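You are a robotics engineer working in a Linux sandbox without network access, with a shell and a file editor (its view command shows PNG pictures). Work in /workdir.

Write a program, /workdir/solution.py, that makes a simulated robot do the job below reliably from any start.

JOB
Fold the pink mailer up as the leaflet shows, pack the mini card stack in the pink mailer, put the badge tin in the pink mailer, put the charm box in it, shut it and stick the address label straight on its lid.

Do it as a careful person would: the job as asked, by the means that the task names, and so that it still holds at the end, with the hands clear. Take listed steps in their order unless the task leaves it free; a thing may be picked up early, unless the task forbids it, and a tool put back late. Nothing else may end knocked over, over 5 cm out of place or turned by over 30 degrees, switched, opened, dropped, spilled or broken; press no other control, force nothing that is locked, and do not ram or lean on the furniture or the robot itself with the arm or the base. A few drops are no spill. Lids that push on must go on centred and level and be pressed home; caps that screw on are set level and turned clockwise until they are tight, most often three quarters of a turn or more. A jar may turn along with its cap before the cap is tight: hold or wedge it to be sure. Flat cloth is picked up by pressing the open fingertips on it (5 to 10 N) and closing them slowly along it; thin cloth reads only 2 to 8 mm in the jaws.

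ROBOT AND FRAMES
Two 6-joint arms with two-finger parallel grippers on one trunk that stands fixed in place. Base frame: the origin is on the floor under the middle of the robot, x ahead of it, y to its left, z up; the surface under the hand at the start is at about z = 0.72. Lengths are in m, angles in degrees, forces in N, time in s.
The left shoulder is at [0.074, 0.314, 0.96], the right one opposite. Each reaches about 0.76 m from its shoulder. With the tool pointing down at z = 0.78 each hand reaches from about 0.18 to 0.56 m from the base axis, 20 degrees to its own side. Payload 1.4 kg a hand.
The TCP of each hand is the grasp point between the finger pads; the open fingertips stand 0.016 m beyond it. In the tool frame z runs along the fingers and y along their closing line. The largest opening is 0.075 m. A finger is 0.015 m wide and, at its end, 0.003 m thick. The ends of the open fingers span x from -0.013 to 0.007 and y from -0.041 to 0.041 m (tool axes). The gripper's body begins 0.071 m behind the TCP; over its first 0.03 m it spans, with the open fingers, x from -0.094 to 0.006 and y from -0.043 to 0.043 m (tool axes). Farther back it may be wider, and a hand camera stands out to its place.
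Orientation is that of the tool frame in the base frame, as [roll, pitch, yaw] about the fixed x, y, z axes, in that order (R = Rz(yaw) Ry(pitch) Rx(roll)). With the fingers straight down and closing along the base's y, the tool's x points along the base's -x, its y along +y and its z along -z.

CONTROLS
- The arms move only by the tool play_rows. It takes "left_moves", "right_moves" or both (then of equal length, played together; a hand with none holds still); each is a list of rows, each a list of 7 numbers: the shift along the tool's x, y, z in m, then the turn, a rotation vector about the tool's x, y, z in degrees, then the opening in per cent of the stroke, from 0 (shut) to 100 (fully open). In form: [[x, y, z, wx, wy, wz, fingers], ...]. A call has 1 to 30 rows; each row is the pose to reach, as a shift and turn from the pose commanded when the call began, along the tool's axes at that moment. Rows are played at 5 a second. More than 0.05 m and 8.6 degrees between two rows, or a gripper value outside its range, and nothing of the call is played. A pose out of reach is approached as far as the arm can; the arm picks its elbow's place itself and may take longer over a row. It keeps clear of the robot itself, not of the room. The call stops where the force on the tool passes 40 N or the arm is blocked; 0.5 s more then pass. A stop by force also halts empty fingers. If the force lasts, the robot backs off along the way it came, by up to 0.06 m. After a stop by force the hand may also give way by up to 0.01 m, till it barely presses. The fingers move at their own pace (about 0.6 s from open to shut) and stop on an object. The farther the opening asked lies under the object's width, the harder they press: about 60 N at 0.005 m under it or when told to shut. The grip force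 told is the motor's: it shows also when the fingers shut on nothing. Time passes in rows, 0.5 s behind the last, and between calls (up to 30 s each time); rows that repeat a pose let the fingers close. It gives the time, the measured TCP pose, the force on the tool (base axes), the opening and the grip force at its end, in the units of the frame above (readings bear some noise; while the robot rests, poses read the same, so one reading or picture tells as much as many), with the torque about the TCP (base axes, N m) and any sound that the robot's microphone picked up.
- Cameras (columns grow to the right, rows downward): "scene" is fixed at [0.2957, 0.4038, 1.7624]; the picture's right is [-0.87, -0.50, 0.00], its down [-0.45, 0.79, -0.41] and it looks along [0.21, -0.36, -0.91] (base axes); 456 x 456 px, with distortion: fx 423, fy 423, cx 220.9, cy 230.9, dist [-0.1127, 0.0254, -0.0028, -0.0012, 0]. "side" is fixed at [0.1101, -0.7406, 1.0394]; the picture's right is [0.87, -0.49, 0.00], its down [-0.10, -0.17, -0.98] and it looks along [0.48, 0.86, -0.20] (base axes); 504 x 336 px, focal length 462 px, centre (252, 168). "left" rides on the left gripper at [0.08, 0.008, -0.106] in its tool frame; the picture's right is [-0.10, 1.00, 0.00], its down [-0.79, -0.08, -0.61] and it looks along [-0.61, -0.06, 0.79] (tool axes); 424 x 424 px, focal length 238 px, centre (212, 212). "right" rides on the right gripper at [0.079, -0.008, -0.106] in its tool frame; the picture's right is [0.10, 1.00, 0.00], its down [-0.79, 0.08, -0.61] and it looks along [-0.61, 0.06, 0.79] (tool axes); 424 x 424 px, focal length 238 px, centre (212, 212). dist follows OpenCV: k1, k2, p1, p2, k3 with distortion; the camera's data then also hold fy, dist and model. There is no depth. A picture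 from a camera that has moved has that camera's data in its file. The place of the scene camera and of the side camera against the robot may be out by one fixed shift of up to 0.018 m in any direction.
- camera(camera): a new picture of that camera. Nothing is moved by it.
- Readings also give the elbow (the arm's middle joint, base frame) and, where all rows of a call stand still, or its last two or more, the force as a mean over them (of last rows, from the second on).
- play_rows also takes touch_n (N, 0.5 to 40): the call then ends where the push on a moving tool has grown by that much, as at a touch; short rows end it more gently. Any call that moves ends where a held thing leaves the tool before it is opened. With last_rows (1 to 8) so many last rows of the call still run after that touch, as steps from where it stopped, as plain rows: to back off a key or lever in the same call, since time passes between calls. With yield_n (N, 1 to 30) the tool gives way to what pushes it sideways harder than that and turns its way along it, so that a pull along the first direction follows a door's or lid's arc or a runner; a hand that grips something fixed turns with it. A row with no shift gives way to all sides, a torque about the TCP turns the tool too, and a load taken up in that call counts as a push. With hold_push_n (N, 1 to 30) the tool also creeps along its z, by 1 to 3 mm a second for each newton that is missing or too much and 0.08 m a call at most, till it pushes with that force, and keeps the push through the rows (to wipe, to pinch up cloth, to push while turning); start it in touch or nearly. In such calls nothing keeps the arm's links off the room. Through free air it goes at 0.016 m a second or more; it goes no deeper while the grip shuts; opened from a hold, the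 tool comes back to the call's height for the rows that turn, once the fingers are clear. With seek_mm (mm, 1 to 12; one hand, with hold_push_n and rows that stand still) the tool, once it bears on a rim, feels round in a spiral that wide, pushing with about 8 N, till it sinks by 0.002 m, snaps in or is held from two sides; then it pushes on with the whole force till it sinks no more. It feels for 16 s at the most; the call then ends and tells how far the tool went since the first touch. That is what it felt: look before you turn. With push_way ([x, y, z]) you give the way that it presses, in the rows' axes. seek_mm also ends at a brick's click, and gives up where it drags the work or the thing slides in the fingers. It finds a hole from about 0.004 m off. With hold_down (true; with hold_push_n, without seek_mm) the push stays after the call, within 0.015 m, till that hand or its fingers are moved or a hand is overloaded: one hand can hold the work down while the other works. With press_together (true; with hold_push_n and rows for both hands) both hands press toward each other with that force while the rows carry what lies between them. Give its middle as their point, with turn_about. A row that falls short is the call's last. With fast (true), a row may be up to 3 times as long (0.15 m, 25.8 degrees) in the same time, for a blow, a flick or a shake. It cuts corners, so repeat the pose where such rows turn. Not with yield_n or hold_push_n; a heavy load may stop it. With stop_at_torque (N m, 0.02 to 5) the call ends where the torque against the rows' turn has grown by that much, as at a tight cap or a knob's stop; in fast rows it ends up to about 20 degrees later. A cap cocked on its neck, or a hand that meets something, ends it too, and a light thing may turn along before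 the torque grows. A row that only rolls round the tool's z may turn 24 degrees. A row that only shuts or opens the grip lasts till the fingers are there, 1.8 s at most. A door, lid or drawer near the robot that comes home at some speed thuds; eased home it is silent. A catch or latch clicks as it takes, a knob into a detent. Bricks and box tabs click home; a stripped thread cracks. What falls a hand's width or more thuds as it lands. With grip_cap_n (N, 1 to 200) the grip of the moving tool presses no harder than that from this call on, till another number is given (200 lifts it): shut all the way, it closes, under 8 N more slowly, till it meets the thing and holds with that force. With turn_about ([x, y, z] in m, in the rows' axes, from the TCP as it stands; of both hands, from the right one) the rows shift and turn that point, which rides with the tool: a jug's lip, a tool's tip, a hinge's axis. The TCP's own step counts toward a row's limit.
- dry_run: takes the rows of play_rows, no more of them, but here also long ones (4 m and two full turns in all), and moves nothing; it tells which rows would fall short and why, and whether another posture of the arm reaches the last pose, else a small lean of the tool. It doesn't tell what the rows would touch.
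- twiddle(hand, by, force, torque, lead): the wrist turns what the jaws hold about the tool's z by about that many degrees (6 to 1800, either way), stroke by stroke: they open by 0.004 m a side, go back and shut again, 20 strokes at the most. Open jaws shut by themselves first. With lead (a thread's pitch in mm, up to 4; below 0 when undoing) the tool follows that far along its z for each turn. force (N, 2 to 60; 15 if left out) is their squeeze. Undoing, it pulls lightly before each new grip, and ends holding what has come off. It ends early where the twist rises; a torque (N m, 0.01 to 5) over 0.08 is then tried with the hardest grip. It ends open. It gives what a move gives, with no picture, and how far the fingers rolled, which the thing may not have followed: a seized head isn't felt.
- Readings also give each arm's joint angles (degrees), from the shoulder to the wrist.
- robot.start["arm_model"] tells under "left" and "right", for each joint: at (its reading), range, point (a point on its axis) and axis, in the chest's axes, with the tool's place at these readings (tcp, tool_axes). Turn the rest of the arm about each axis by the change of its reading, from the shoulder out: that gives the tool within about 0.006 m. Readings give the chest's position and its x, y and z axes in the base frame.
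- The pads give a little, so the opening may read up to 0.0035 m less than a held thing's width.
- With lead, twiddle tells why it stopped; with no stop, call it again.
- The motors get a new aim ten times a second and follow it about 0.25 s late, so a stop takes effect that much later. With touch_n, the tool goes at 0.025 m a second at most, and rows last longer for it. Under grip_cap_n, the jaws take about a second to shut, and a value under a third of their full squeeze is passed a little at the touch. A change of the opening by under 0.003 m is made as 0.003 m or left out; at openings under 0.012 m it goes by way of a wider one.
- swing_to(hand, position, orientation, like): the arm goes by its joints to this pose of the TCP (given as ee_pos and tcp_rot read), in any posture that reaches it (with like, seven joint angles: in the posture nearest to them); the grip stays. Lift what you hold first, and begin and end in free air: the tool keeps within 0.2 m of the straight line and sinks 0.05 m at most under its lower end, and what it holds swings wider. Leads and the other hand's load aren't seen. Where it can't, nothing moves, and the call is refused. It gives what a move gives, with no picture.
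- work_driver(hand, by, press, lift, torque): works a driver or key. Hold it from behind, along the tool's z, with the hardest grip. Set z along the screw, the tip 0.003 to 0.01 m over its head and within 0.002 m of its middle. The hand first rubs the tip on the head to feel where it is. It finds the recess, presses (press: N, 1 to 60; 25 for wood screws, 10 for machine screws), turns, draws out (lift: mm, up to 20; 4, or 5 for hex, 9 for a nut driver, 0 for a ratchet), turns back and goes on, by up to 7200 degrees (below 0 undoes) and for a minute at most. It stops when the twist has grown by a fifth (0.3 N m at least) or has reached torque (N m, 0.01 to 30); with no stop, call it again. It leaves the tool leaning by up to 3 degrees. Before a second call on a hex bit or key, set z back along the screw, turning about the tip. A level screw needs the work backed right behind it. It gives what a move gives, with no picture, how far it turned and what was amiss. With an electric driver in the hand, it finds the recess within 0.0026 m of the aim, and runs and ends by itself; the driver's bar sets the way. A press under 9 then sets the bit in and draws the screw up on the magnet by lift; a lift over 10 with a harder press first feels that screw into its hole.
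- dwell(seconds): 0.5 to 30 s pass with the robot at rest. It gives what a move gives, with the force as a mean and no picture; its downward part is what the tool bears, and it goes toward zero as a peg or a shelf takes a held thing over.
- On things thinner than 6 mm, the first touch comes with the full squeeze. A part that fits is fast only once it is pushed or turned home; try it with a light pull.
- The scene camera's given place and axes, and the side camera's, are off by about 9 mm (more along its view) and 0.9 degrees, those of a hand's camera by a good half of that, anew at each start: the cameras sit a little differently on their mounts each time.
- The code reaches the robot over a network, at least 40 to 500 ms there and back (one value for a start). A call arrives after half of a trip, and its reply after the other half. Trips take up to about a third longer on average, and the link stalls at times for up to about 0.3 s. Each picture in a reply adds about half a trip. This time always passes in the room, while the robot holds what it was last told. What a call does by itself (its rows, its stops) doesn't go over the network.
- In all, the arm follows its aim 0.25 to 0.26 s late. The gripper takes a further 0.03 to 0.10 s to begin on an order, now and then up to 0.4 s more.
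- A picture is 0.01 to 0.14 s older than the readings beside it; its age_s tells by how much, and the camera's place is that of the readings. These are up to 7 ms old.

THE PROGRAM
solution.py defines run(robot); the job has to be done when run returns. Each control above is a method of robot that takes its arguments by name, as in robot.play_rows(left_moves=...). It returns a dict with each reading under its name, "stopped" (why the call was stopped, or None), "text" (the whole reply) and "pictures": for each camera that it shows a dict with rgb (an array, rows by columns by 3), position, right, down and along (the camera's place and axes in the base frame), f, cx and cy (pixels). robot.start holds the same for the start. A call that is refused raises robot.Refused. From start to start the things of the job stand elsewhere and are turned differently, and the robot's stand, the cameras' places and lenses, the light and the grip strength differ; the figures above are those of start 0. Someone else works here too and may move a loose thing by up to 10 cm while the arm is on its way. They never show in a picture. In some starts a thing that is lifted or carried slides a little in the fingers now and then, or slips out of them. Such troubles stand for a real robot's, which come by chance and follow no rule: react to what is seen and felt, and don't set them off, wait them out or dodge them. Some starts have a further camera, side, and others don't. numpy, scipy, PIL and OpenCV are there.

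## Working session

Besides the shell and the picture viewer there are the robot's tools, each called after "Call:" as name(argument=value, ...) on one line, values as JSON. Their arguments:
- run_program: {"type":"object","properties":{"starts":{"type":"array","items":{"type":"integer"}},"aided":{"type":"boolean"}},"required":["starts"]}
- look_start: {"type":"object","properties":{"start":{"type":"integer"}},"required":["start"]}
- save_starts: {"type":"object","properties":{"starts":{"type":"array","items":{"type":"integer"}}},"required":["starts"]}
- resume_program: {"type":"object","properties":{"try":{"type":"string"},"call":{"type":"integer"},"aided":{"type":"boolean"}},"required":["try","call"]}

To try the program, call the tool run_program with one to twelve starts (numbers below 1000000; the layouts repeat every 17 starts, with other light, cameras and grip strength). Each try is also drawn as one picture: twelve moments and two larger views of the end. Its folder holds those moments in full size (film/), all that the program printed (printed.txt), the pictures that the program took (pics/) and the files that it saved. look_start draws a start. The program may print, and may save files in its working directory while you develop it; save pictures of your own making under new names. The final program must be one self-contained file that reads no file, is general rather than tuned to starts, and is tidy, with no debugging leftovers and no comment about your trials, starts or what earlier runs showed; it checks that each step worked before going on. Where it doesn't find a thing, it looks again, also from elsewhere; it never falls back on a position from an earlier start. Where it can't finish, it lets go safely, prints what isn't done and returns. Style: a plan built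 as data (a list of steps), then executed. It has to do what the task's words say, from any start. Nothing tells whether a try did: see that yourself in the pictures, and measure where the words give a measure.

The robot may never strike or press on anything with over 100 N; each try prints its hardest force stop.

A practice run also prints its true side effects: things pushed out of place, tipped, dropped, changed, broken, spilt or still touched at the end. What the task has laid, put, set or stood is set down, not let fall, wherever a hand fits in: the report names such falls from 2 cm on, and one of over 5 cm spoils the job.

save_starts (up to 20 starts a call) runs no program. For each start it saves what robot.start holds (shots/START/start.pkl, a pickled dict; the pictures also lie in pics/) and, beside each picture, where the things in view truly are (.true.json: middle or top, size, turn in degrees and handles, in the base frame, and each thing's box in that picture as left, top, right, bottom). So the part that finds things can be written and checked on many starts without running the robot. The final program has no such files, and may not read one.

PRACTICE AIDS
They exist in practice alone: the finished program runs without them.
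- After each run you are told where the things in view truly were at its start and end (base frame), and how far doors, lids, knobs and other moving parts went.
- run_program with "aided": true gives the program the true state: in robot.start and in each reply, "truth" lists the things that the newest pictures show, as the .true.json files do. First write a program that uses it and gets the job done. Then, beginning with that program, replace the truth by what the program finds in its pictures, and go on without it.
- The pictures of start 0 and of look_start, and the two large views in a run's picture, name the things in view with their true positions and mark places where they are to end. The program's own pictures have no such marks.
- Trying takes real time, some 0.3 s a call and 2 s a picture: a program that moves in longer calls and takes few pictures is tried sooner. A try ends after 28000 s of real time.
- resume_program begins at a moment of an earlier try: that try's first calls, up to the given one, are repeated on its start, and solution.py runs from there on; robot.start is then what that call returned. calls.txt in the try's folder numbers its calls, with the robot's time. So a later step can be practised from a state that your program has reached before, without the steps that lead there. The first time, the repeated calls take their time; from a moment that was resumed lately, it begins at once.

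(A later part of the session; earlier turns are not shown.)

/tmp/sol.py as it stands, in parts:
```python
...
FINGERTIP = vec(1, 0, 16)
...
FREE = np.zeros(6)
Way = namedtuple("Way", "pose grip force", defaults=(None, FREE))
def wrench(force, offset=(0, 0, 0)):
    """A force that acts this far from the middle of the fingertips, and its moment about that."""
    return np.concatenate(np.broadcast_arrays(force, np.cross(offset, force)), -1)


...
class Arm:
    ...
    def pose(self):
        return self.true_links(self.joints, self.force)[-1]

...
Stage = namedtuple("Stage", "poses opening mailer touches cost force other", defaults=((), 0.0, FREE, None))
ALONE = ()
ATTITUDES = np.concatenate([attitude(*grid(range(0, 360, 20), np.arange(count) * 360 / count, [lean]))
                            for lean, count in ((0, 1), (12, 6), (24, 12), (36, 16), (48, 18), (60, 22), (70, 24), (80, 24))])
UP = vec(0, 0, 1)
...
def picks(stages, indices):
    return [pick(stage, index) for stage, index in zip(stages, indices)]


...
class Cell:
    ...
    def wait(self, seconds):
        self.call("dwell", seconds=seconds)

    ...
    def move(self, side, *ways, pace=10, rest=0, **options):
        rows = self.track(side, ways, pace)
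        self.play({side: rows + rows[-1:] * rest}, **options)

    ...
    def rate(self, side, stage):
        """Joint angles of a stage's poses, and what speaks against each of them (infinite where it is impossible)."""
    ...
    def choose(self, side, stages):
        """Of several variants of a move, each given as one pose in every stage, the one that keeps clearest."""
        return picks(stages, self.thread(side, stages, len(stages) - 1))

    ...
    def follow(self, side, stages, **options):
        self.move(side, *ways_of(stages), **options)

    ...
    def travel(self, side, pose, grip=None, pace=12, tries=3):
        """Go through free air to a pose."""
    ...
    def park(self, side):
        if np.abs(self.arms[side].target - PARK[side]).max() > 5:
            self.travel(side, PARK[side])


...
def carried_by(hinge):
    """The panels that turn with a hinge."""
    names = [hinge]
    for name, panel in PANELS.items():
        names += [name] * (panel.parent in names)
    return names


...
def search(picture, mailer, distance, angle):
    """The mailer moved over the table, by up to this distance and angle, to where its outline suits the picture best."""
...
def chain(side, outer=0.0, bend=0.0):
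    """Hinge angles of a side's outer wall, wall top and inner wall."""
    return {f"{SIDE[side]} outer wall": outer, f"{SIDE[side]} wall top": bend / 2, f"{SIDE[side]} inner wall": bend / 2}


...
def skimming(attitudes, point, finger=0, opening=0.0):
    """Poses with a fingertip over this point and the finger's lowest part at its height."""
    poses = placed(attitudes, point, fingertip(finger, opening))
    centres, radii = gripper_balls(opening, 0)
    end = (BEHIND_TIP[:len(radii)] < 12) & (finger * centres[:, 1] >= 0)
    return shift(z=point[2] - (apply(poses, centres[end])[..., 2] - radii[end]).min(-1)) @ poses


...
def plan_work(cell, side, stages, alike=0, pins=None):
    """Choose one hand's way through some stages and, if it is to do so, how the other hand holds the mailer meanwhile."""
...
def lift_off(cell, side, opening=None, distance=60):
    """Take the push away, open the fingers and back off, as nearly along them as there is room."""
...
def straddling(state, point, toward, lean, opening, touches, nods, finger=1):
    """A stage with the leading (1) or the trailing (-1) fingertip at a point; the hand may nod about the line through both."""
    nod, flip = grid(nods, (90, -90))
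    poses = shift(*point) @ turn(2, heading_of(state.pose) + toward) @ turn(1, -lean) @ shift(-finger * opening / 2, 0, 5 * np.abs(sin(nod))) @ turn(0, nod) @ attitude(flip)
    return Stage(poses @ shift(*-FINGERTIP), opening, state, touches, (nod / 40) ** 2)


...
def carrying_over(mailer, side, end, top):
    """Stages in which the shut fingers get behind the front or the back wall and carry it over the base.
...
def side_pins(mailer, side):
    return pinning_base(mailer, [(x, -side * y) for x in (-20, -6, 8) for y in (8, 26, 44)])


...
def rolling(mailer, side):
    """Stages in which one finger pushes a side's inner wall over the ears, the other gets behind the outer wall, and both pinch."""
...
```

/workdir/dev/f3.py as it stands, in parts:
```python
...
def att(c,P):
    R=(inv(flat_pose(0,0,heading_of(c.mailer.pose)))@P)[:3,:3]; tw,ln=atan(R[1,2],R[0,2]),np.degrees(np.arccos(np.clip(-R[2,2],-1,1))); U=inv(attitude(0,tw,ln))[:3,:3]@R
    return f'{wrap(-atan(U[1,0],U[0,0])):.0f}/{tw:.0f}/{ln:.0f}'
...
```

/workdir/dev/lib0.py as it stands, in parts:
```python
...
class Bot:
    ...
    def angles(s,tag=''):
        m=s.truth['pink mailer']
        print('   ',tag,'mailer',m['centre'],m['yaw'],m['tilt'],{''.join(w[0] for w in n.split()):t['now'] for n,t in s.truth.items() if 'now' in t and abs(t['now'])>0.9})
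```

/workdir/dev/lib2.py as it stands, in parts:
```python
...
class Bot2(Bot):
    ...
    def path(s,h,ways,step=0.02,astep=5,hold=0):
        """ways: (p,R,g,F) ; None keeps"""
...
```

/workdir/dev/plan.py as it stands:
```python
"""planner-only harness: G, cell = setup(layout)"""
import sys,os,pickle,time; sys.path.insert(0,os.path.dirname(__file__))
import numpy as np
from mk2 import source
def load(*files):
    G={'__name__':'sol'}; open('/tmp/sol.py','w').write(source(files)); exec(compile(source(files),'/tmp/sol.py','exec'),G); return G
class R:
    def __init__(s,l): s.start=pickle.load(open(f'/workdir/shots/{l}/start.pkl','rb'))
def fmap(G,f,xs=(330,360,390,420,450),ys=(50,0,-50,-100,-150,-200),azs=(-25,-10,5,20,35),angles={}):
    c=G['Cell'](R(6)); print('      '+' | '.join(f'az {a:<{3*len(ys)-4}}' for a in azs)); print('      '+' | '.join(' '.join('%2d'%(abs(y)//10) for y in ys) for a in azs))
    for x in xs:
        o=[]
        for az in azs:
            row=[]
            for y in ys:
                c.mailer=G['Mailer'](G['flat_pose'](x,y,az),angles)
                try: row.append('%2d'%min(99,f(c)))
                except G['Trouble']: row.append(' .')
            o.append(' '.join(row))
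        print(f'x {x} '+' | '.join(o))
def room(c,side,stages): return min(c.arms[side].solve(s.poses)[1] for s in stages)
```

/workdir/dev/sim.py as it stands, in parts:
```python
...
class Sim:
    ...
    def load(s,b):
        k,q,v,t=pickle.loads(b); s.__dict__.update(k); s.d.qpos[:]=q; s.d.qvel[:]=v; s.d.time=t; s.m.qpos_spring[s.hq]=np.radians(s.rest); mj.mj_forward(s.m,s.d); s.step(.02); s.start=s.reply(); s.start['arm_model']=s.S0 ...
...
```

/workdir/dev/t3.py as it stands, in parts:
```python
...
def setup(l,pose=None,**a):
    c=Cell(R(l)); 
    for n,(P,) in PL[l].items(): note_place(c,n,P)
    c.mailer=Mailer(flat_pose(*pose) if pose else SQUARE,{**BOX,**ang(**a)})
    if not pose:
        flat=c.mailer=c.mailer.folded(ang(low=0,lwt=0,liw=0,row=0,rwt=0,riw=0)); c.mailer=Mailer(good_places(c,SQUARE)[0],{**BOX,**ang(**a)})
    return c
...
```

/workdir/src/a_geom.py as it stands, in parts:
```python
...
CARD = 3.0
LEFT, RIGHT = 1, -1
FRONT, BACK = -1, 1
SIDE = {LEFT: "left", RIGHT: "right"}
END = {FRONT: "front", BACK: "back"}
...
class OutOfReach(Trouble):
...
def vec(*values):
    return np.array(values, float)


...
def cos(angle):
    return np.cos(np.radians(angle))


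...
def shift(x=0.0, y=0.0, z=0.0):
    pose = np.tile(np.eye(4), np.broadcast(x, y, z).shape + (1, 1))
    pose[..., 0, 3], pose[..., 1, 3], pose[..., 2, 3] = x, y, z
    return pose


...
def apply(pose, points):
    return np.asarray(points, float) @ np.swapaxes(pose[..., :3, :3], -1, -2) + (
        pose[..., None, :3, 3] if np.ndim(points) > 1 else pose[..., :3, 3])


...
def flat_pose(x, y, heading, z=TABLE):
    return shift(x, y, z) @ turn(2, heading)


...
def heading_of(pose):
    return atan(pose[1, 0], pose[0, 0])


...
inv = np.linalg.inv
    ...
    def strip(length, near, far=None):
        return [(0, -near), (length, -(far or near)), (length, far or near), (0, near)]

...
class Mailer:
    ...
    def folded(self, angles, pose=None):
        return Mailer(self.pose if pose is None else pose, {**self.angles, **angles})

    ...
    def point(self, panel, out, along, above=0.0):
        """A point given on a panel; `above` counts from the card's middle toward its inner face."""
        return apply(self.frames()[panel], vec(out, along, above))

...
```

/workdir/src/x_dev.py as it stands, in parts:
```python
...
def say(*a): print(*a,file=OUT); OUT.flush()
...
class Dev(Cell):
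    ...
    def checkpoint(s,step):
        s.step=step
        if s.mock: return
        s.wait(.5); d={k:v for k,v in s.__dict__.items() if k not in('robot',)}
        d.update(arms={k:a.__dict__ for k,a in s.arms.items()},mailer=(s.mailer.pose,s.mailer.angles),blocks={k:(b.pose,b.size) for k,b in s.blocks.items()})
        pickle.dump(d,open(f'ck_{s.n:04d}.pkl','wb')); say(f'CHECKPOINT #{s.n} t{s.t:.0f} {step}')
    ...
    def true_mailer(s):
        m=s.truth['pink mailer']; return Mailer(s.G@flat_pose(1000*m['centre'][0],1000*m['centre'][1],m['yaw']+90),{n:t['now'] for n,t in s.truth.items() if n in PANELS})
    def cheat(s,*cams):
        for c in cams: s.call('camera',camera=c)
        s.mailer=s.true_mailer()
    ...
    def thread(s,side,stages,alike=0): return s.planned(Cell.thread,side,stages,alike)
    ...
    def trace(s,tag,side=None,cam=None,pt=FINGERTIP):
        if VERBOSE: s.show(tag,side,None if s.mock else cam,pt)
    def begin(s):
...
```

```bash
cd /workdir; cat dev/t3.py dev/m.sh dev/roll.sh dev/mk2.py; cat src/g_pack.py; grep -n "" runs/047_start13/out.txt | sed -n '/hoist 1/,/roll_in 1/p' | grep -E "thread|CHECK" | tail -12 | cut -c1-200
```

```text
from f3 import *
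PL=pickle.load(open('/workdir/dev/places.pkl','rb'))
BOX=ang(fw=86,bw=86,lfe=90,lbe=90,rfe=90,rbe=90,low=90,lwt=90,liw=90,row=90,rwt=90,riw=90,llw=10)
def setup(l,pose=None,**a):
    c=Cell(R(l)); 
    for n,(P,) in PL[l].items(): note_place(c,n,P)
    c.mailer=Mailer(flat_pose(*pose) if pose else SQUARE,{**BOX,**ang(**a)})
    if not pose:
        flat=c.mailer=c.mailer.folded(ang(low=0,lwt=0,liw=0,row=0,rwt=0,riw=0)); c.mailer=Mailer(good_places(c,SQUARE)[0],{**BOX,**ang(**a)})
    return c
def worst(c,side,stages):
    w={}
    for j,st in enumerate(stages):
        q,room=c.arms[side].solve(st.poses)
        for n,v in {**c.margins(side,q,st),'room':room-9}.items():
            if v<w.get(n,(-1,))[0]: w[n]=(round(float(v)),j)
    return w
BW=float(sys.argv[1]) if sys.argv[1:] else 86
if __name__=='__main__':
  for l in (0,1,5,8,11,16):
    c=setup(l,bw=BW); o=f'{l:2d} {np.r_[c.mailer.pose[:2,3],heading_of(c.mailer.pose)].round()}'
    for n in ITEMS:
        t=time.time(); w=plan_packing(c,LEFT,n); T=w.stages[0][1].poses; o+=f"| {w.effort:.0f} {time.time()-t:.1f}s cant {np.degrees(np.arcsin(T[2,1])):.0f} {att(c,w.stages[1][2].poses)} {worst(c,LEFT,sum(w.stages,[]))}".replace("'",'')
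        c.packed[n]=pile(c); c.blocks.pop(n)
    print(o)
def which(c,side,st):
    arm=c.arms[side]; q=arm.solve(st.poses)[0]; C,Rr=arm.balls(arm.true_links(q),st.opening); o=[]
    for n in PANELS:
        d=st.mailer.distance(C,[k for k in PANELS if k!=n])-Rr
        if n in st.touches: d[BEHIND_TIP<75]=99
        i=d.argmin()
        if d[i]<8: o.append((short(n),int(i),int(BEHIND_TIP[i]),round(float(d[i]),1)))
    return o
def why2(c,side,st):
    o=[]
    for j,s in enumerate(st):
        s=s._replace(other=ALONE); q,room=c.arms[side].solve(s.poses); k=(room>1)&np.isfinite(s.cost+0*room)
        if not k.any(): o.append(f'{j}:r'); continue
        M=c.margins(side,q[k],pick(s,k)); w=np.min(list(M.values()),0); i=w.argmax()
        if w[i]<-2: o.append(f'{j}:'+str({n[:3]:round(v[i]) for n,v in M.items() if v[i]<0}))
    return ' '.join(o).replace("'",'')
#!/bin/bash
cd /workdir; python3 dev/loc2.py "$@" 2>&1 | grep -v '^  File\|^    [a-z~^]\|^ *[~^]\|^Traceback' | sed 's/ 721.4\]/]/; s/ 0\.0 / /' | cut -c1-${W:-230}
#!/bin/bash
# roll.sh mu "G extras" [more]
cd /workdir; W=260 dev/m.sh ${L:-6} x_dev.py y1.py film=${F:-1000} "G={'FROM':13,'TO':15,'KIND':1,'GOON':0,'SET':dict(fw=78,bw=77,llw=10,rfe=72,rbe=72,lfe=75,lbe=73,liw=24),'VERBOSE':1,$2}" "pose=(.4,-.056,6.6)" mu_table=.45 mu_finger=$1 "${@:3}" 2>&1 | grep ' turn \| rock \| down \| done \| roll \| pinch \| end \|TROUB\|Err\|SOUND' | python3 -c "
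import sys,re
o=[]
for l in sys.stdin:
    g=lambda k:(re.search(k+r'=([-\d.]+)',l) or [0,'0'])[1]
    e=re.search(r'err\[([^\]]*)\]',l)
    o.append(f\"{g('low')}/{float(g('lwt'))+float(g('liw')):.0f}\"+(f'({max(abs(float(v)) for v in e[1].split()):.0f})' if e else '') if '|' in l else l.strip())
print(*sys.argv[1:],' '.join(o))" "$1" "$2"
import sys,os
d=os.path.dirname(os.path.abspath(__file__))+'/../src/'
def source(extra): return '\n\n'.join(open(d+f).read() for f in sorted(x for x in os.listdir(d) if x[0]<'x' and x.endswith('.py'))+list(extra))
if __name__=='__main__': open(d+'../solution.py','w').write(source(sys.argv[1:]))
# ---------------------------------------------------------------- packing

SLACK = 7.0


def carrying(cell, side, *legs):
    """Work of several legs, with free travel between them, in which a hand keeps the same grip on a thing."""
    legs = [[stage._replace(other=ALONE) for stage in leg] for leg in legs]
    cost = sum(cell.rate_alike(side, leg)[1] for leg in legs)
    if not np.isfinite(cost).any():
        raise Trouble(f"no clear way for the {SIDE[side]} hand")
    return Work(cost.min(), side, [[pick(stage, cost.argmin()) for stage in leg] for leg in legs], None, cell.mailer)


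def in_mailer(cell, point):
    return (np.abs(apply(inv(cell.mailer.pose), point)[:2]) < (HALF_DEPTH, WING_HINGE)).all()


def pile(cell):
    """The pose of an item set on what lies in the middle of the mailer already, in the mailer's frame."""
    tops = [pose[2, 3] + MAT_TOP + ITEM_HEIGHT for pose in cell.packed.values() if np.linalg.norm(pose[:2, 3]) < 60]
    return flat_pose(7, 0, 90, max(tops + [CARD]) - MAT_TOP)


def fetching(cell, name, lengthwise):
    """Stages that take an item by two sides, and stages that set it on the pile in the mailer, leaning away from the lid."""
    width, disc = THINGS[name].size[0 if lengthwise else 1], not THINGS[name].ranges[2]
    yaw, nod, cant, fin = grid(range(90 * lengthwise, 360, 30 if disc else 180), range(0, 64, 7), range(-12, 13, 3), (90, -90))
    opening, cost = min(width + 20, OPEN), ((nod - 14) / 14) ** 2 + (cant / 2.5) ** 2 + 8 * lengthwise
    take = skimming(turn(0, cant) @ attitude(0, 0, nod), (MAT_TOP + 3) * UP, 0, opening)
    take = cell.places[name] @ turn(2, yaw) @ shift(z=-0.4 * np.abs(cant)) @ take
    lay = skimming(turn(1, -7) @ attitude(fin, fin, np.minimum(nod, 42)), (MAT_TOP + 5) * UP, 0, width)
    lay = cell.mailer.pose @ shift(*pile(cell)[:3, 3]) @ lay
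    over = shift(z=WALL_HEIGHT + 22 - MAT_TOP - pile(cell)[2, 3] + np.maximum(nod - 42, 0)) @ shift(*-6 * cell.mailer.pose[:3, 0]) @ lay
    yielding = cell.mailer.folded({"front wall": 84, "lid": min(cell.mailer.angles["lid"], 0) - 5, "tuck flap": min(cell.mailer.angles["tuck flap"], 0) - 10})
    return ([Stage(shift(z=height) @ take @ shift(z=-back), opening, cell.mailer, (name, "mat"), cost)
             for height, back in ((15, 40), (0, 0), (12, 0), (30, 55))],
            [Stage(poses, width + SLACK, yielding, ("front wall", "back wall", "lid", "base"))
             for poses in (shift(*-25 * cell.mailer.pose[:3, 0] + 10 * UP) @ over, over, lay)])


def plan_packing(cell, side, name):
    length, width = THINGS[name].size[:2]
    work = easiest(lambda lengthwise: carrying(cell, side, *fetching(cell, name, lengthwise)), (False, True)[:1 + (width < length < OPEN - 10)])
    if work is None:
        raise Trouble(f"the {SIDE[side]} hand cannot get at the {name}")
    return work


def spot(cell, side, name):
    """Find a thing anew: with a hand's camera or, failing that, with the scene camera and the arms out of the way."""
    picture = photograph(cell, side)
    pose = locate(picture, THINGS[name], cell.places[name], (120, 120, THINGS[name].ranges[2]))
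    cell.found(picture, name, pose)
    if pose is not None:
        return note_place(cell, name, pose)
    for hand in SIDE:
        cell.park(hand)
    if survey(cell, photograph(cell), [name]):
        raise Trouble(f"the {name} is not seen")
    cell.travel(side, cell.arms[side].target)


def approach(cell, side, name):
    """Bring a hand over an item, going by its own camera; gives the stages that take it and those that lay it down."""
    for _ in range(4):
        expected, (take, lay) = cell.places[name], plan_packing(cell, side, name).stages
        cell.travel(side, take[0].poses, take[0].opening)
        spot(cell, side, name)
        if remoteness(expected, cell.places[name]) < 25 and np.allclose(cell.arms[side].target, take[0].poses, atol=3):
            return [stage._replace(poses=cell.places[name] @ inv(expected) @ stage.poses) for stage in take], lay
    raise Trouble(f"the {name} does not stay where it was seen")


def pack(cell, name):
    side = arranged(cell, lambda side: plan_packing(cell, side, name), (LEFT, RIGHT)).side
    cell.park(-side)
    take, lay = approach(cell, side, name)
    arm, planned = cell.arms[side], lay[0].mailer

    def check_grip():
        if abs(arm.width + SLACK - lay[0].opening) > 6:
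            raise Trouble(f"the {name} is not in the fingers")

    rows = cell.track(side, [Way(shift(z=8) @ take[1].poses @ shift(z=-16))], 10)
    cell.play({side: rows + cell.track(side, ways_of(take[1:2]), 4, rows)})
    cell.trace("at", side, SIDE[side])
    cell.move(side, Way(None, 0), rest=6, grip_cap_n=18)
    cell.trace("grip", side, SIDE[side])
    check_grip()
    cell.move(side, *[Way(stage.poses) for stage in take[2:]], pace=12)
    cell.blocks.pop(name)
    arm.burden = np.r_[FINGERTIP - (0, 0, 6), THINGS[name].size[0] / 2]
    cell.travel(side, lay[0].poses, pace=9)
    check_grip()
    look(cell, side)
    lay = following(cell, lay, planned)
    rows = cell.track(side, [Way(lay[1].poses), Way(shift(z=12) @ lay[2].poses)], 8)
    cell.play({side: rows + cell.track(side, [Way(lay[2].poses)], 4, rows)})
    cell.trace("down", side, SIDE[side])
    check_grip()
    cell.move(side, Way(None, lay[0].opening), rest=2, grip_cap_n=200)
    arm.burden = EMPTY
    cell.follow(side, lay[1::-1], pace=10)
    cell.move(side, Way(None, OPEN))
    picture = photograph(cell, side)
    pose = locate(picture, THINGS[name], cell.mailer.pose @ pile(cell), (50, 70, THINGS[name].ranges[2]))
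    cell.found(picture, name, pose)
    if pose is None or not in_mailer(cell, pose[:3, 3]):
        raise Trouble(f"the {name} is not seen in the mailer")
    cell.packed[name] = inv(cell.mailer.pose) @ pose


# ---------------------------------------------------------------- shutting

def gripping_lid(mailer, side):
    """A stage in which the fingers reach down over the tuck flap and grip the lid."""
    along, tilt, flip = grid(side * vec(0, 25, 50), range(-24, 25, 8), (1, -1))
    return Stage(gripping(mailer.frames()["lid"], LID_DEPTH - 9, along, tilt, flip), 40, mailer, ("lid", "tuck flap"),
                 (tilt / 16) ** 2 + (along / 25) ** 2, FREE, ALONE)


def gripping_front(mailer, side):
    """A stage in which the fingers grip the front wall near one end and press the mailer down by it."""
    along, tilt, flip = grid(-side * vec(25, 40, 55), range(-60, 61, 10), (1, -1))
    return Stage(gripping(mailer.folded({"front wall": 90}).frames()["front wall"], 44, along, tilt, flip), 34, mailer, ("front wall",),
                 (tilt / 40) ** 2 + (along / 40) ** 2, wrench(-6 * UP), ALONE)


def follow_braced(cell, side, stages, pace, backed=None):
    """Follow stages while the other hand, which grips the work or stands behind it, pushes back as hard."""
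    arm, other = cell.arms[side], cell.arms[-side]
    rows = cell.track(side, ways_of(stages), pace)
    levers = apply(arm.true_links(np.array([joints for joints, _, _ in rows]))[-1], FINGERTIP) - apply(other.target, FINGERTIP)
    back = cell.mailer.pose[:3, 0]
    cell.play({side: rows, -side: [(other.aim, other.grip, wrench(-force[:3], lever) if backed is None else wrench(-back * max(force[:3] @ back, 0)))
                                   for (_, _, force), lever in zip(rows, levers)]})


def fold_wing(cell, side, top=172, seconds=10):
    wing = f"{SIDE[side]} lid wing"
    work = begin(cell, arranged(cell, lambda side: plan_work(cell, side, turning_in(cell.mailer, side, wing, (38, -side * 52), top), 2,
                                                             gripping_lid(cell.mailer, -side)), [side]))
    cell.follow(side, work[:2], pace=9)
    cell.trace("in", side, SIDE[side])
    follow_braced(cell, side, work[2:] + [work[-1]._replace(force=1.3 * work[-1].force)], 9)
    back, rest = eased(cell, work, wing, seconds)
    cell.trace("held", side, "scene")
    follow_braced(cell, side, back, 12)
    cell.mailer = cell.mailer.folded({wing: rest})
    lift_off(cell, side)
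    lift_off(cell, -side, 40, 85)
    look(cell, None, [span(wing, 50, 130)])


def creasing(mailer, side, top):
    """Stages in which the fingers grip the tuck flap from its side and turn it down, leaning the lid back."""
    flap = "tuck flap"
    out, tilt, flip = grid((24, 34), range(20, 111, 10), (1, -1))

    def stage(angle, opening=0.0):
        state = mailer.folded({flap: angle, "lid": mailer.angles["lid"] - 22 * angle / top})
        return Stage(gripping(state.frames()[flap], out, side * 58, side * tilt, flip), opening, state, (flap, f"{SIDE[side]} lid wing"),
                     ((tilt - 60) / 40) ** 2)

    around = stage(mailer.angles[flap], 34)
    return [around._replace(poses=around.poses @ shift(z=-55)), around] + [stage(angle) for angle in np.linspace(mailer.angles[flap], top, 9)]


def crease_tuck(cell, top=108, seconds=3):
    planned = arranged(cell, lambda side: plan_work(cell, side, creasing(cell.mailer, side, top), 10, gripping_front(cell.mailer, -side)), (RIGHT, LEFT))
    side, work = planned.side, begin(cell, planned)
    cell.follow(side, work[:2], pace=7)
    cell.trace("at", side, SIDE[side])
    cell.move(side, Way(None, 0), rest=1, grip_cap_n=200)
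    cell.follow(side, work[2:], pace=9)
    cell.trace("turn", side, "scene")
    back, rest = eased(cell, work[2:], "tuck flap", seconds)
    cell.follow(side, back[:-1], pace=12)
    cell.mailer = cell.mailer.folded({"tuck flap": rest})
    lift_off(cell, side, 34)
    lift_off(cell, -side, 34)
    look(cell, None, [span("tuck flap", 20, 90)])


def shutting(mailer, side):
    """Stages that pinch the tuck flap toward the lid, swing both down until the flap is behind the front wall, and press the lid home."""
    flap, upright, nods = "tuck flap", 90 - mailer.angles["back wall"], range(-45, 46, 5)
    ajar, bent, along = mailer.angles["lid"] - upright, mailer.angles[flap], side * 10

    def pinch(lid, tuck, slack):
        lid, tuck, out = max(lid, ajar + 3), max(tuck, bent + 2), 37
        state, lean = mailer.folded({"lid": lid + upright, flap: tuck}), max(lid + tuck / 2 - 95, 0)
        frames, point = state.frames(), state.point(flap, out, along, -CARD / 2)
        width = (apply(inv(frames["lid"]), point)[2] + CARD / 2) / cos(lid - lean)
        stage = straddling(state, point, 180, -lean, min(width + slack, OPEN), (flap, "lid", "front wall"), nods)
        across = resistance(flap, tuck, bent) / out
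        lengthwise = (resistance("lid", lid + upright, ajar + upright) - across * (out + LID_DEPTH * cos(tuck))) / LID_DEPTH / sin(tuck)
        return stage._replace(force=wrench(frames[flap][:3, :3] @ vec(lengthwise, 0, across)))

    def press(lid, tuck, lean, opening, force):
        state = mailer.folded({"lid": lid + upright, flap: tuck})
        stage = straddling(state, state.point("lid", LID_DEPTH - 36, along, -CARD / 2), 180, -lean, opening, (flap, "lid", "front wall"), nods, -1)
        return stage._replace(force=wrench(force * state.frames()["lid"][:3, 2]))

    stages = [pinch(*values) for values in ((0, 0, OPEN), (22, bent + 9, OPEN), (39, 77, OPEN), (45, 94, 25), (46, 114, 12), (52, 116, 4), (58, 116, 0), (66, 112, 0))]
    stages += [press(*values) for values in ((74, 100, 20, 45, 2), (80, 95, 12, 56, 2.5), (86, 92, 6, 70, 3), (91, 90, 5, OPEN, 4), (92, 90, 5, OPEN, 8))]
    return [Stage(shift(z=height) @ stages[0].poses, OPEN, mailer, (flap,)) for height in (45, 12)] + stages


def backing(mailer, side):
    """A stage in which the shut fingers stand behind the middle of the back wall."""
    return pushing(mailer, side, "back wall", (46, side * 8), mailer.angles["back wall"])._replace(other=ALONE)


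def shut_lid(cell):
    planned = arranged(cell, lambda side: plan_work(cell, side, shutting(cell.mailer, side), 14, backing(cell.mailer, -side)), (RIGHT, LEFT))
    side, work = planned.side, begin(cell, planned)
    for a, b in ((0, 3), (3, 5), (5, 7), (7, 9), (9, 12), (12, 15)):
        follow_braced(cell, side, work[a:b], 7, vec(1, 1, 0))
        cell.trace("shut", side, "scene")
        cell.trace("back", -side)
    cell.wait(2)
    cell.mailer = work[-1].mailer
    lift_off(cell, -side)
    lift_off(cell, side)
    look(cell, side, [[{"lid": 90, "tuck flap": 90}] + [{"lid": lid, "tuck flap": tuck} for lid in range(36, 90, 4) for tuck in range(40, 111, 10)]])
237:   thread left 0.1s room 9 effort 10 {'mat': (-6, 1)} 3/-72/33 -1/45/14
238:   thread right 1.2s room 44 effort 6 {} 40/68/36
240:   thread left 0.1s room 28 effort 0 {} -92/-41/23 -118/-66/23
241:   thread right 0.1s room 32 effort 0 {} 90/-0/18 65/-25/18
245:   thread left 0.1s room 8 effort 7 {'mat': (-5, 1)} 3/-71/33 -1/45/14
246:   thread right 1.2s room 43 effort 6 {} 40/68/36
256:CHECKPOINT #412 t866 hoist 1
```

View /workdir/start0/pics/000_side.png

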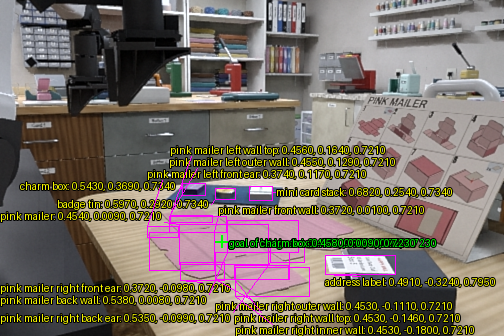

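```bash
cd /workdir; python3 - <<'E'
import json
d=json.load(open('shots/0/pics/000_scene.true.json')) if __import__('os').path.exists('shots/0/pics/000_scene.true.json') else None
import glob
f=glob.glob('shots/0/**/*scene*.true.json',recursive=True)[0]
d=json.load(open(f))
d=d if isinstance(d,list) else d.get('things',d)
for t in d:
    if 'left' in t['name'] or t['name']=='pink mailer' or 'front wall' in t['name'] or 'tuck' in t['name']: print(json.dumps(t)[:520])
E
cat dev/f3.py | head -30; tail -5 runs/047_start13/calls.txt | cut -c1-200; cat runs/047_start13/printed.txt | head
```

```text
{"name": "pink mailer", "centre": [0.454, 0.009, 0.721], "size": [0.176, 0.103, 0.003], "yaw": -91.0, "tilt": 0, "foot_top_z": [0.72, 0.723], "box": [207, 212, 274, 285]}
{"name": "pink mailer front wall", "centre": [0.372, 0.01, 0.721], "moves": "turns", "axis": [0.01, 1.0, 0.0], "pivot": [0.403, 0.009, 0.721], "now": 0.0, "shut_open": [90.0, 0.0], "box": [242, 231, 294, 295]}
{"name": "pink mailer left front ear", "centre": [0.374, 0.117, 0.721], "handles": [[0.378, 0.134, 0.721]], "moves": "turns", "axis": [1.0, -0.01, 0.0], "pivot": [0.371, 0.095, 0.721], "now": -0.0, "shut_open": [90.0, 0.0], "box": [235, 284, 264, 308]}
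{"name": "pink mailer left outer wall", "centre": [0.455, 0.129, 0.721], "moves": "turns", "axis": [1.0, -0.01, 0.0], "pivot": [0.455, 0.097, 0.721], "now": -0.0, "shut_open": [90.0, 0.0], "box": [194, 265, 241, 305]}
{"name": "pink mailer left wall top", "centre": [0.456, 0.164, 0.721], "moves": "turns", "axis": [1.0, -0.01, 0.0], "pivot": [0.456, 0.16, 0.721], "now": -0.0, "shut_open": [90.0, 0.0], "box": [194, 285, 229, 307]}
from plan import *
G=load('x_dev.py'); globals().update({k:v for k,v in G.items() if k!='__name__'})
c=Cell(R(6))
def att(c,P):
    R=(inv(flat_pose(0,0,heading_of(c.mailer.pose)))@P)[:3,:3]; tw,ln=atan(R[1,2],R[0,2]),np.degrees(np.arccos(np.clip(-R[2,2],-1,1))); U=inv(attitude(0,tw,ln))[:3,:3]@R
    return f'{wrap(-atan(U[1,0],U[0,0])):.0f}/{tw:.0f}/{ln:.0f}'
def why(c,side,stages,n=3):
    for j,st in enumerate(stages):
        st=st._replace(other=ALONE) if st.other is None else st
        q,room=c.arms[side].solve(st.poses); k=(room>1)&np.isfinite(st.cost)
        if not k.any(): print('    ',j,'unreachable',room.max().round(1)); continue
        M=c.margins(side,q[k],pick(st,k)); w=np.min(list(M.values()),0); cost=c.rate(side,st)[1]
        i=w.argmax(); print('    ',j,'reach',k.sum(),'free',(w>-12).sum(),{n:round(v[i]) for n,v in M.items() if v[i]<0},[(att(c,st.poses[b]),round(cost[b])) for b in np.argsort(cost)[:n] if np.isfinite(cost[b])])
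809 1624.6 s play_rows
810 1625.0 s camera
811 1625.7 s camera
812 1626.6 s camera
813 1628.2 s dwell
```

```bash
cd /workdir; cat > src/y4.py <<'E'
def pinched(c,side,nods=None):
    planner=lambda side: plan_work(c,side,rolling(c.mailer,side),2,side_pins(c.mailer,side))
    work=begin(c,planner(side))
    c.follow(side,work[:2],pace=9)
    c.follow(side,work[2:7],pace=8); c.trace('roll',side,'scene')
    c.follow(side,work[7:9],pace=8); c.trace('roll',side,'scene')
    c.follow(side,work[9:10],pace=8); c.trace('roll',side,'scene')
    c.move(side,Way(work[10].poses,22),rest=1,pace=6); c.trace('roll',side,'scene')
    c.move(side,Way(shift(z=-10)@c.arms[side].target),rest=1,pace=4); c.trace('deeper',side,'scene')
    c.move(side,Way(None,0),rest=6,grip_cap_n=14); c.trace('pinch14',side,'scene')
    c.mailer=c.mailer.folded({**chain(side,90,180),**{f'{SIDE[side]} {e} ear':90 for e in END.values()}})
def shove(c,side,end,top=94):
    wall=END[end]+' wall'
    st=carrying_over(c.mailer,side,end,top)
    st+=[st[-1]._replace(force=st[-1].force*F/np.linalg.norm(st[-1].force[:3])) for F in (4,)]
    work=picks(st,c.thread(side,st,2))
    c.travel(side,work[0].poses,0); c.follow(side,work[:2],pace=9); c.follow(side,work[2:],pace=6,rest=2); c.trace('shove',side,'scene')
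    c.mailer=c.mailer.folded({wall:88})
    c.follow(side,[s._replace(force=FREE) for s in work[-3::-1]],pace=12); c.trace('left',side,'scene')
def ridge(c,side):
    A=flat_pose(0,0,heading_of(c.mailer.pose),0)@ATTITUDES[-ATTITUDES[:,2,2]>cos(61)]
    down=np.concatenate([skimming(A,apply(c.mailer.pose,vec(x,-side*84,69))) for x in (-40,-30,30,40)])
    T=tuple(carried_by(f'{SIDE[-side]} outer wall'))+tuple(f'{SIDE[-side]} {e} ear' for e in END.values())
    st=Stage(down,0,c.mailer,T,8*(1+down[:,2,2])+4*(1-(down[:,:3,0]@c.mailer.pose[:3,1])**2),wrench(-25*UP))
    st=c.choose(side,[st._replace(poses=shift(z=25)@down,force=FREE),st])
    c.travel(side,st[0].poses,0)
    c.move(side,Way(st[1].poses),pace=4,rest=1); c.trace('on',side,'scene')
    c.move(-side,Way(None,12),rest=2,grip_cap_n=200); c.trace('loose',-side,'scene')
    for F in (10,18,25,31,36):
        c.move(side,Way(None,None,wrench(-F*UP)),rest=4,pace=4); c.trace(f'press{F}',side,'scene')
        if c.sounds: break
    c.move(side,Way(None),Way(st[0].poses),pace=8); c.trace('off',side,'scene')
def attempt(f,*a):
    try: f(*a)
    except Trouble as e: say('   TROUBLE',e)
def main(c):
    c.begin(); c.sounds=[]
    if c.mock and not c.step: c.robot.set(**SET); c.wait(.5); c.cheat()
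    c.mailer=c.mailer.folded({n:a for n,a in c.true_mailer().angles.items() if n in chain(LEFT)})
    pinched(c,LEFT)
    c.move(LEFT,Way(None,None,wrench(-6*UP)),pace=4)
    lift_off(c,RIGHT); c.trace('held',LEFT,'scene'); c.checkpoint('pinched')
    for end in (FRONT,BACK):
        if not c.sounds: attempt(shove,c,RIGHT,end)
    if not c.sounds:
        c.move(LEFT,Way(None,0,wrench(-6*UP)),rest=6,grip_cap_n=200); c.trace('pinch60',LEFT,'scene')
    if not c.sounds: attempt(ridge,c,RIGHT)
    c.move(LEFT,Way(None,26),rest=1,grip_cap_n=200); c.trace('open',LEFT,'scene')
    lift_off(c,LEFT); c.park(LEFT); c.park(RIGHT); c.trace('end',None,'scene'); c.checkpoint('rolled')
SET=dict(fw=72,bw=67,llw=10,rfe=84,rbe=80,lfe=83,lbe=81,low=44,liw=45)
E
W=200 dev/m.sh 13 x_dev.py y4.py film=3 "pose=(.4,-.056,6.6)" mu_table=.45 mu_finger=.7 2>&1 | sed -E 's/\| \[[^]]*\]//' | tail -40
```

```text
   NO WAY left [ 3682. -6152.   -32.]
sol.Trouble: no clear way for the left hand

near {'d': 0.1, 'who': ('left_cap1', 'beam'), 'call': 1} hits []
```

```bash
cd /workdir; grep -n "def set" -A14 dev/sim.py | head -40; W=200 dev/m.sh 6 x_dev.py y4.py film=3 "pose=(.4,-.056,6.6)" mu_table=.45 mu_finger=.7 2>&1 | sed -E 's/\| \[[^]]*\]//' | tail -40
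```

```text
108:    def set(s,**a):
109-        for n,v in a.items():
110-            i=[''.join(w[0] for w in x.split()) for x in s.hn].index(n); s.rest[i]=v; s.d.qpos[s.hq[i]]=np.radians(v)
111-        s.m.qpos_spring[s.hq]=np.radians(s.rest); mj.mj_forward(s.m,s.d)
112-    def q(s,h): return np.degrees(s.d.qpos[s.qa[h]])+s.ch[h].at-s.off[h]
113-    def ang(s): return dict(zip(s.hn,np.degrees(s.d.qpos[s.hq])))
114-    def step(s,t):
115-        M,D=s.m,s.d
116-        for _ in range(int(round(t/.02))):
117-            for k,h in enumerate(H):
118-                s.flt[h]+=(s.aim[h]-s.flt[h])*.12; D.ctrl[6*k:6*k+6]=np.radians(s.flt[h]-s.ch[h].at+s.off[h])
119-                s.gf[h]+=np.clip(s.g[h]-s.gf[h],-3.4 if s.gf[h]>20 else -1,3.4); D.ctrl[12+k]=s.gf[h]*.000375; M.actuator_forcerange[12+k,0]=-2*min(30,s.cap[h])
120-            th=np.degrees(D.qpos[s.hq]); r=s.rest
121-            r[:]=np.maximum(r,np.where(th>7,.5*(th-7),-99)); r+=np.maximum(0,np.where(th>7,.68*(th-7),-99)-r)*.02/11; r[:]=np.minimum(r,th+21)
122-            for n in('left','right'):
   thread left 0.1s room 39 effort 20 {} 1/-80/23 0/0/12
   thread right 1.2s room 48 effort 6 {} 40/68/36
#8 t21 roll tip[-15.6 115.   55.5] err[0.4 0.1 0.1] F[-0.7 -0.5  3.9] w68.0 lag [8. 1.]  6.6 fw=72 bw=65 l=-0.8 lfe=83 lbe=81 low=62 lwt=32 liw=62 llw=10 rfe=84 rbe=80
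#9 t23 roll tip[-15.8  80.5  57.4] err[0.2 1.6 0.4] F[-3.8  5.6  2.8] w35.0 lag [8. 2.]  6.6 fw=72 bw=65 l=-0.9 lfe=86 lbe=86 low=82 lwt=43 liw=68 llw=10 rfe=84 rbe=80
#10 t24 roll tip[-15.   75.4  43.6] err[1.  1.5 4.5] F[-3.5  7.7  3.5] w33.2 lag [8. 1.]  6.6 fw=72 bw=65 l=-0.9 lfe=88 lbe=88 low=87 lwt=59 liw=78 llw=10 rfe=84 rbe=80
#11 t26 roll tip[-14.7  80.   36.6] err[ 1.3 -1.   5.6] F[-3.6  6.3  2.6] w22.3 lag [9. 1.]  6.6 fw=71 bw=65 l=-0.9 lfe=89 lbe=89 low=89 lwt=66 liw=93 llw=10 rfe=84 rbe=80
#12 t27 deeper tip[-13.6  78.9  27.8] err[ 2.4 -2.2  6.8] F[0.8 0.5 5.3] w22.2 lag [15.  1.]  6.6 fw=70 bw=65 l=-0.9 lfe=92 lbe=89 low=90 lwt=66 liw=96 llw=10 rfe=84 rbe=80
   SOUND #13 a click
#13 t29 pinch14 tip[-13.6  85.7  26.8] err[2.4 4.7 5.8] F[1.7 2.8 6.9] w10.2 lag [13.  1.]  6.6 fw=70 bw=65 l=-0.9 lfe=90 lbe=89 low=90 lwt=65 liw=115 llw=10 rfe=84 rbe=80
#15 t33 held tip[-13.7  85.4  26.4] err[2.3 4.3 5.4] F[ 1.   3.1 11.9] w9.6 lag [31.  3.]  6.7 fw=70 bw=65 l=-0.9 lfe=90 lbe=89 low=90 lwt=64 liw=116 llw=10 rfe=84 rbe=80
#16 t34 open tip[-18.4  83.   15.7] err[-2.4  1.9 -5.2] F[ 1.6 -0.5  0.4] w26.0 lag [1. 0.]  6.2 fw=69 bw=65 l=-1.1 lfe=89 lbe=89 low=88 lwt=70 liw=94 llw=10 rfe=84 rbe=80
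#19 t43 end  8.0 fw=69 bw=65 l=-0.8 lfe=89 lbe=88 low=88 lwt=72 liw=87 llw=10 rfe=84 rbe=80
near {'d': 0.008, 'who': ('left_rail', 'right_rail'), 'call': 12} hits [('lf-1_1', 'left_inner_wall'), ('lf1_1', 'left_outer_wall')]
```

```bash
cd /workdir; sed -n 120,135p dev/sim.py; grep -n "def __init__" -A6 dev/sim.py | cut -c1-260; cat dev/loc2.py
```

```text
            th=np.degrees(D.qpos[s.hq]); r=s.rest
            r[:]=np.maximum(r,np.where(th>7,.5*(th-7),-99)); r+=np.maximum(0,np.where(th>7,.68*(th-7),-99)-r)*.02/11; r[:]=np.minimum(r,th+21)
            for n in('left','right'):
                i=[s.hn.index(n+x) for x in(' outer wall',' wall top',' inner wall')]
                if n not in s.latched and abs(th[i[0]]-90)<8 and th[i].sum()>266: s.latched.add(n); s.sound='click'
                if n in s.latched: r[i]=90
            M.qpos_spring[s.hq]=np.radians(r); mj.mj_step(M,D,10)
            for g1,g2 in D.contact.geom[:D.ncon]:
                if M.geom_contype[g1]==4 or M.geom_contype[g2]==4:
                    a,b=(g1,g2) if M.geom_contype[g1]==4 else (g2,g1); s.hits[(M.geom(a).name,M.geom(b).name or 'mat')]=1
            if getattr(s,'log',None) and s.log[0]<D.time<s.log[1] and int(D.time/s.log[2]+1e-6)!=int((D.time-.02)/s.log[2]+1e-6):
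                t=s.truth()[0]; print('  t%.1f'%D.time,(np.array(t['centre'])*1e3).round(0),round(t['yaw']+90),t['tilt'],' '.join(''.join(w[0] for w in n.split())+'=%.0f'%a for n,a in s.ang().items() if abs(a)>3),' '.join('%s:%s=%.0f'%(sh(a),sh(b),v) for (a,b),v in s.contacts().items()))
            if s.filming and int(D.time/s.filming+1e-6)!=int((D.time-.02)/s.filming+1e-6): s.film.append(s.view())
    def contacts(s,least=1):
        o={}; F=np.zeros(6)
        for i in range(s.d.ncon):
47:    def __init__(s,layout=6,pose=None,err=0,seed=0,mu_table=0.6,mu_card=0.4,mu_finger=1.0,items=True):
48-        s.layout=layout; s.S0=S=pickle.load(open(f'{HERE}/../shots/{layout}/start.pkl','rb')); s.T0=TR=truth_of(layout); s.rng=np.random.default_rng(seed)
49-        s.ch={h:Chain(S['arm_model'][h],np.array(S['chest position'])) for h in H}
50-        m=TR['pink mailer']; x,y,az=pose or (m['centre'][0],m['centre'][1],m['yaw']+90)
51-        meshes=[]; s.col={}
52-        def mesh(n,v): meshes.append(f'<mesh name="{n}" vertex="{f(v)}"/>'); return n
53-        def body(n):
"""python3 dev/loc2.py START file... [k=v]: run src on the mock; film -> v/a.png"""
import sys,os; sys.path.insert(0,os.path.dirname(__file__))
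from sim import *
from mk2 import source
def program(start,*files):
    os.makedirs('/tmp/l_start%s'%start,exist_ok=True); os.chdir('/tmp/l_start%s'%start)
    G={'__name__':'sol'}; open('sol.py','w').write(source(files)); exec(compile(source(files),'/tmp/l_start%s/sol.py'%start,'exec'),G); G['say']=print; return G
def report(s): print('near',s.near,'hits',sorted(set((a[0]+a.split('_',1)[1],b) for a,b in s.hits if not(a.split('_')[1][0]=='f' and a[-1]=='0' and b.replace('_',' ') in list(PAN)+['table']))))
if __name__=='__main__':
    kw={a.split('=')[0]:eval(a.split('=',1)[1]) for a in sys.argv if '=' in a}; film=kw.pop('film',1); eye=kw.pop('eye',None); win=kw.pop('win',None); over=kw.pop('G',{}); log=kw.pop('log',None)
    s=Sim(int(sys.argv[1])%17,**kw); G=program(sys.argv[1],*[a for a in sys.argv[2:] if '=' not in a]); G.update(over); s.filming=film; s.log=log
    if eye: s.eye=eye
    try: G['run'](s)
    finally:
        report(s)
        if s.film: s.sheet(HERE+'/../v/a.png',s.film[int(win[0]/film):int(win[1]/film)] if win else None)
```

```bash
cd /workdir; sed -i 's/and th\[i\].sum()>266: s.latched/and th[i].sum()>266 and th[i[1]]>float(os.environ.get("CLICK",0)): s.latched/' dev/sim.py; grep -n "^import" dev/sim.py; CLICK=88 W=200 dev/m.sh 6 x_dev.py y4.py film=3 "pose=(.4,-.056,6.6)" mu_table=.45 mu_finger=.7 2>&1 | sed -E 's/\| \[[^]]*\]//; s/ llw.*//; s/lag \[[^]]*\]//' | tail -n +8
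```

```text
2:import numpy as np, mujoco as mj, pickle, json, glob, cv2, sys, os, copy
#13 t29 pinch14 tip[-13.7  85.4  26.8] err[2.3 4.4 5.8] F[1.7 2.6 6.9] w10.8   6.6 fw=70 bw=65 l=-0.9 lfe=90 lbe=89 low=90 lwt=65 liw=114
#15 t33 held tip[-13.8  85.4  26.6] err[2.2 4.4 5.6] F[ 1.1  2.8 12.1] w9.7   6.7 fw=70 bw=65 l=-1.0 lfe=90 lbe=89 low=90 lwt=63 liw=117
   thread right 0.4s room 14 effort 3 {} -80/45/36
#18 t42 shove tip[-63.  -45.8  40.6] err[-10.   -5.8 -10. ] F[-9.3 -4.3  2.9] w-0.1   9.6 fw=69 bw=65 l=-0.9 lfe=90 lbe=89 low=90 lwt=63 liw=117
#19 t44 left tip[-111.4  -71.9   95.8] err[ 0.2  0.1 -0.3] F[ 5.5  4.7 -5.8] w0.0   8.0 fw=69 bw=65 l=-1.0 lfe=89 lbe=89 low=90 lwt=63 liw=117
   NO WAY right [400. -56.   7.]
   TROUBLE no clear way for the right hand
#20 t46 pinch60 tip[-7.5 81.4 25. ] err[8.5 0.3 4.1] F[ 0.8  2.6 10.1] w9.1   7.9 0.1 fw=69 bw=65 l=-0.8 lfe=89 lbe=89 low=90 lwt=62 liw=118
   NO WAY right [400. -56.   7.]
   TROUBLE no clear way for the right hand
#21 t47 open tip[-15.5  83.   14.9] err[ 0.5  2.  -6.1] F[ 0.9  0.2 -0.9] w26.1   7.2 fw=70 bw=65 l=-1.1 lfe=89 lbe=89 low=89 lwt=64 liw=100
#24 t57 end  21.0 53.6 fw=69 bw=62 l=-2.7 lfe=89 lbe=89 low=88 lwt=62 liw=99
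near {'d': 0.008, 'who': ('left_rail', 'right_rail'), 'call': 12} hits [('lf-1_1', 'front_wall'), ('lf-1_1', 'left_inner_wall'), ('lf1_1', 'left_outer_wall')]
```

```bash
cd /workdir; cat > dev/wl.py <<'E'
import sys,re,glob
run,start,a,b=sys.argv[1:5]; keys=sys.argv[5:]
for l in open(glob.glob(f'/workdir/runs/{run}_start{start}')[0]+'/out.txt'):
    if l.startswith('>>'): head=l.strip()
    m=re.match(r'#(\d+) t(\d+) (\S+)',l)
    if m and int(a)<=int(m[1])<=int(b):
        g=lambda k:(re.search(r'\b'+k+r'(~?=[-\d.]+)',l) or [0,'=0'])[1]
        v=lambda k:(lambda m:m and k+','.join(f'{float(x):.0f}' for x in m[1].split()) or '')(re.search(k+r'\[([^\]]*)\]',l))
        print(head[3:22],m[1],'t'+m[2],m[3],*[k+g(k) for k in keys],v('tip'),v('err'),v('F'))
E
python3 dev/wl.py 047 13 199 350 fw bw rfe rbe lfe lbe l
```

```text
raise_back_wall 1 1 199 t370 done fw=19 bw=62 rfe=1.4 rbe=-1.4 lfe=0 lbe=0 l=0   
carry_over 1 146 209 t394 in fw=19 bw=62 rfe=1.4 rbe=-1.3 lfe=0 lbe=0 l=0 tip94,67,44 err-1,0,0 F0,0,0
carry_over 1 146 212 t414 held fw=19 bw=138 rfe=1.4 rbe=-6.4 lfe=0 lbe=-6.4 l=0 tip18,65,33 err3,-1,1 F5,0,5
carry_over 1 146 216 t421 done fw=19 bw=80 rfe=1.4 rbe~=-1.1 lfe=0 lbe=-1.1 l=0   
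swing_front_wall 10 223 t436 at fw=19 bw=80 rfe=1.4 rbe=-1.1 lfe=0 lbe~=-1.1 l=0 tip-90,-72,31 err-2,-4,4 F-7,-0,11
swing_front_wall 10 225 t438 grip fw=35 bw=76 rfe=-0.8 rbe=-1.1 lfe=0 lbe~=-1.1 l=0 tip-87,-65,31 err0,3,3 F-1,-1,2
swing_front_wall 10 227 t441 turn fw=96 bw=76 rfe=-0.5 rbe=-1.1 lfe=0 lbe~=-1.1 l=0 tip-37,-65,53 err7,3,8 F-2,2,6
swing_front_wall 10 233 t454 done fw=43 bw=76 rfe=0 rbe=-1.1 lfe=0 lbe~=-1.1 l=0   
carry_over -1 146 243 t478 in fw=43 bw=76 rfe=0 rbe~=-1.1 lfe=0 lbe=-1.1 l=0 tip-114,-59,26 err-2,1,-1 F-1,-0,1
carry_over -1 146 246 t499 held fw=140 bw=76 rfe=-12 rbe=-1.1 lfe=-12 lbe=-1.1 l=0 tip-21,-39,34 err-7,1,2 F-7,-2,7
carry_over -1 146 250 t506 done fw=84 bw=76 rfe=-0.7 rbe~=-1.1 lfe=-0.7 lbe=-1.1 l=0   
fold_ear -1 -1 261 t529 in fw=84 bw=76 rfe=-0.7 rbe~=-1.1 lfe=-0.7 lbe=-1.1 l=0 tip-74,-119,21 err-0,-0,0 F-1,-1,1
fold_ear -1 -1 264 t537 held fw=78 bw=76 rfe=146 rbe=-1.1 lfe=-0.7 lbe=-1.1 l=0 tip-29,-62,17 err-3,2,-4 F2,-3,-1
fold_ear -1 -1 270 t547 done fw=77 bw=76 rfe=85 rbe=-1.0 lfe=-0.7 lbe=-1.0 l=0   
fold_ear -1 1 287 t592 in fw=76 bw=75 rfe~=85 rbe=-1.0 lfe=-0.7 lbe=-1.0 l=0 tip83,-120,10 err-3,-0,-4 F1,-2,-1
fold_ear -1 1 290 t601 held fw=76 bw=70 rfe=84 rbe=140 lfe=-0.7 lbe=-1.0 l=0 tip31,-58,20 err-2,2,-4 F-2,-1,1
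fold_ear -1 1 295 t611 done fw=76 bw=70 rfe=84 rbe=81 lfe=-0.7 lbe=-1.0 l=0   
place 1 303 t633 done fw=76 bw=70 rfe=84 rbe=81 lfe=-0.7 lbe=-1.0 l=0   
fold_ear 1 -1 321 t681 in fw=75 bw=71 rfe=84 rbe=81 lfe=-0.7 lbe~=-1.0 l=0 tip-85,121,12 err-0,1,-1 F1,1,2
fold_ear 1 -1 324 t690 held fw=72 bw=71 rfe=84 rbe=81 lfe=143 lbe=-1.0 l=0 tip-33,66,22 err-2,3,-3 F1,2,2
fold_ear 1 -1 329 t699 done fw=72 bw=71 rfe=84 rbe=81 lfe=83 lbe=-1.0 l=0   
fold_ear 1 1 341 t724 in fw=72 bw=71 rfe=84 rbe=81 lfe~=83 lbe=-1.0 l=0 tip85,120,10 err-0,1,-1 F-1,2,4
fold_ear 1 1 344 t734 held fw=72 bw=67 rfe=84 rbe=81 lfe=83 lbe=139 l=0 tip36,62,26 err1,0,-0 F-0,3,2
fold_ear 1 1 349 t744 done fw=72 bw=67 rfe=84 rbe=81 lfe=82 lbe=81 l=0   
```

```bash
cd /workdir/dev; cat > t1.py <<'E'
from t3 import *
c=setup(13,(400,-56,6),bw=80,fw=84,row=0,rwt=0,riw=0,rfe=84,rbe=80)
def ridge(c,side):
    A=flat_pose(0,0,heading_of(c.mailer.pose),0)@ATTITUDES[-ATTITUDES[:,2,2]>cos(50)]
    down=np.concatenate([skimming(A,apply(c.mailer.pose,vec(x,-side*84,69))) for x in (-40,-28,28,40)])
    T=tuple(carried_by(f'{SIDE[-side]} outer wall'))+tuple(f'{SIDE[-side]} {e} ear' for e in END.values())
    return Stage(down,0,c.mailer,T,8*(1+down[:,2,2]),wrench(-25*UP))
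T=carried_by('left outer wall')+['left front ear','left back ear']
for pincher in (LEFT,RIGHT):
  for X in (-24,0,24):
    st=straddling(c.mailer,c.mailer.point('left inner wall',40,-X,-CARD/2),-90,0,10,T,range(-60,61,15))._replace(other=ALONE)
    q,cost=c.rate(pincher,st)
    for i in np.flatnonzero(cost<25):
        r=ridge(c,RIGHT)._replace(other=(q[i],10,FREE)); q2,c2=c.rate(-pincher,r); j=c2.argmin()
        if c2[j]<60: print(pincher,apply(inv(c.mailer.pose)@st.poses[i],FINGERTIP).round(),att(c,st.poses[i]),round(cost[i]),'->',apply(inv(c.mailer.pose)@r.poses[j],FINGERTIP).round(),att(c,r.poses[j]),round(c2[j]))
E
python3 t1.py
```

```text
(no output)
```

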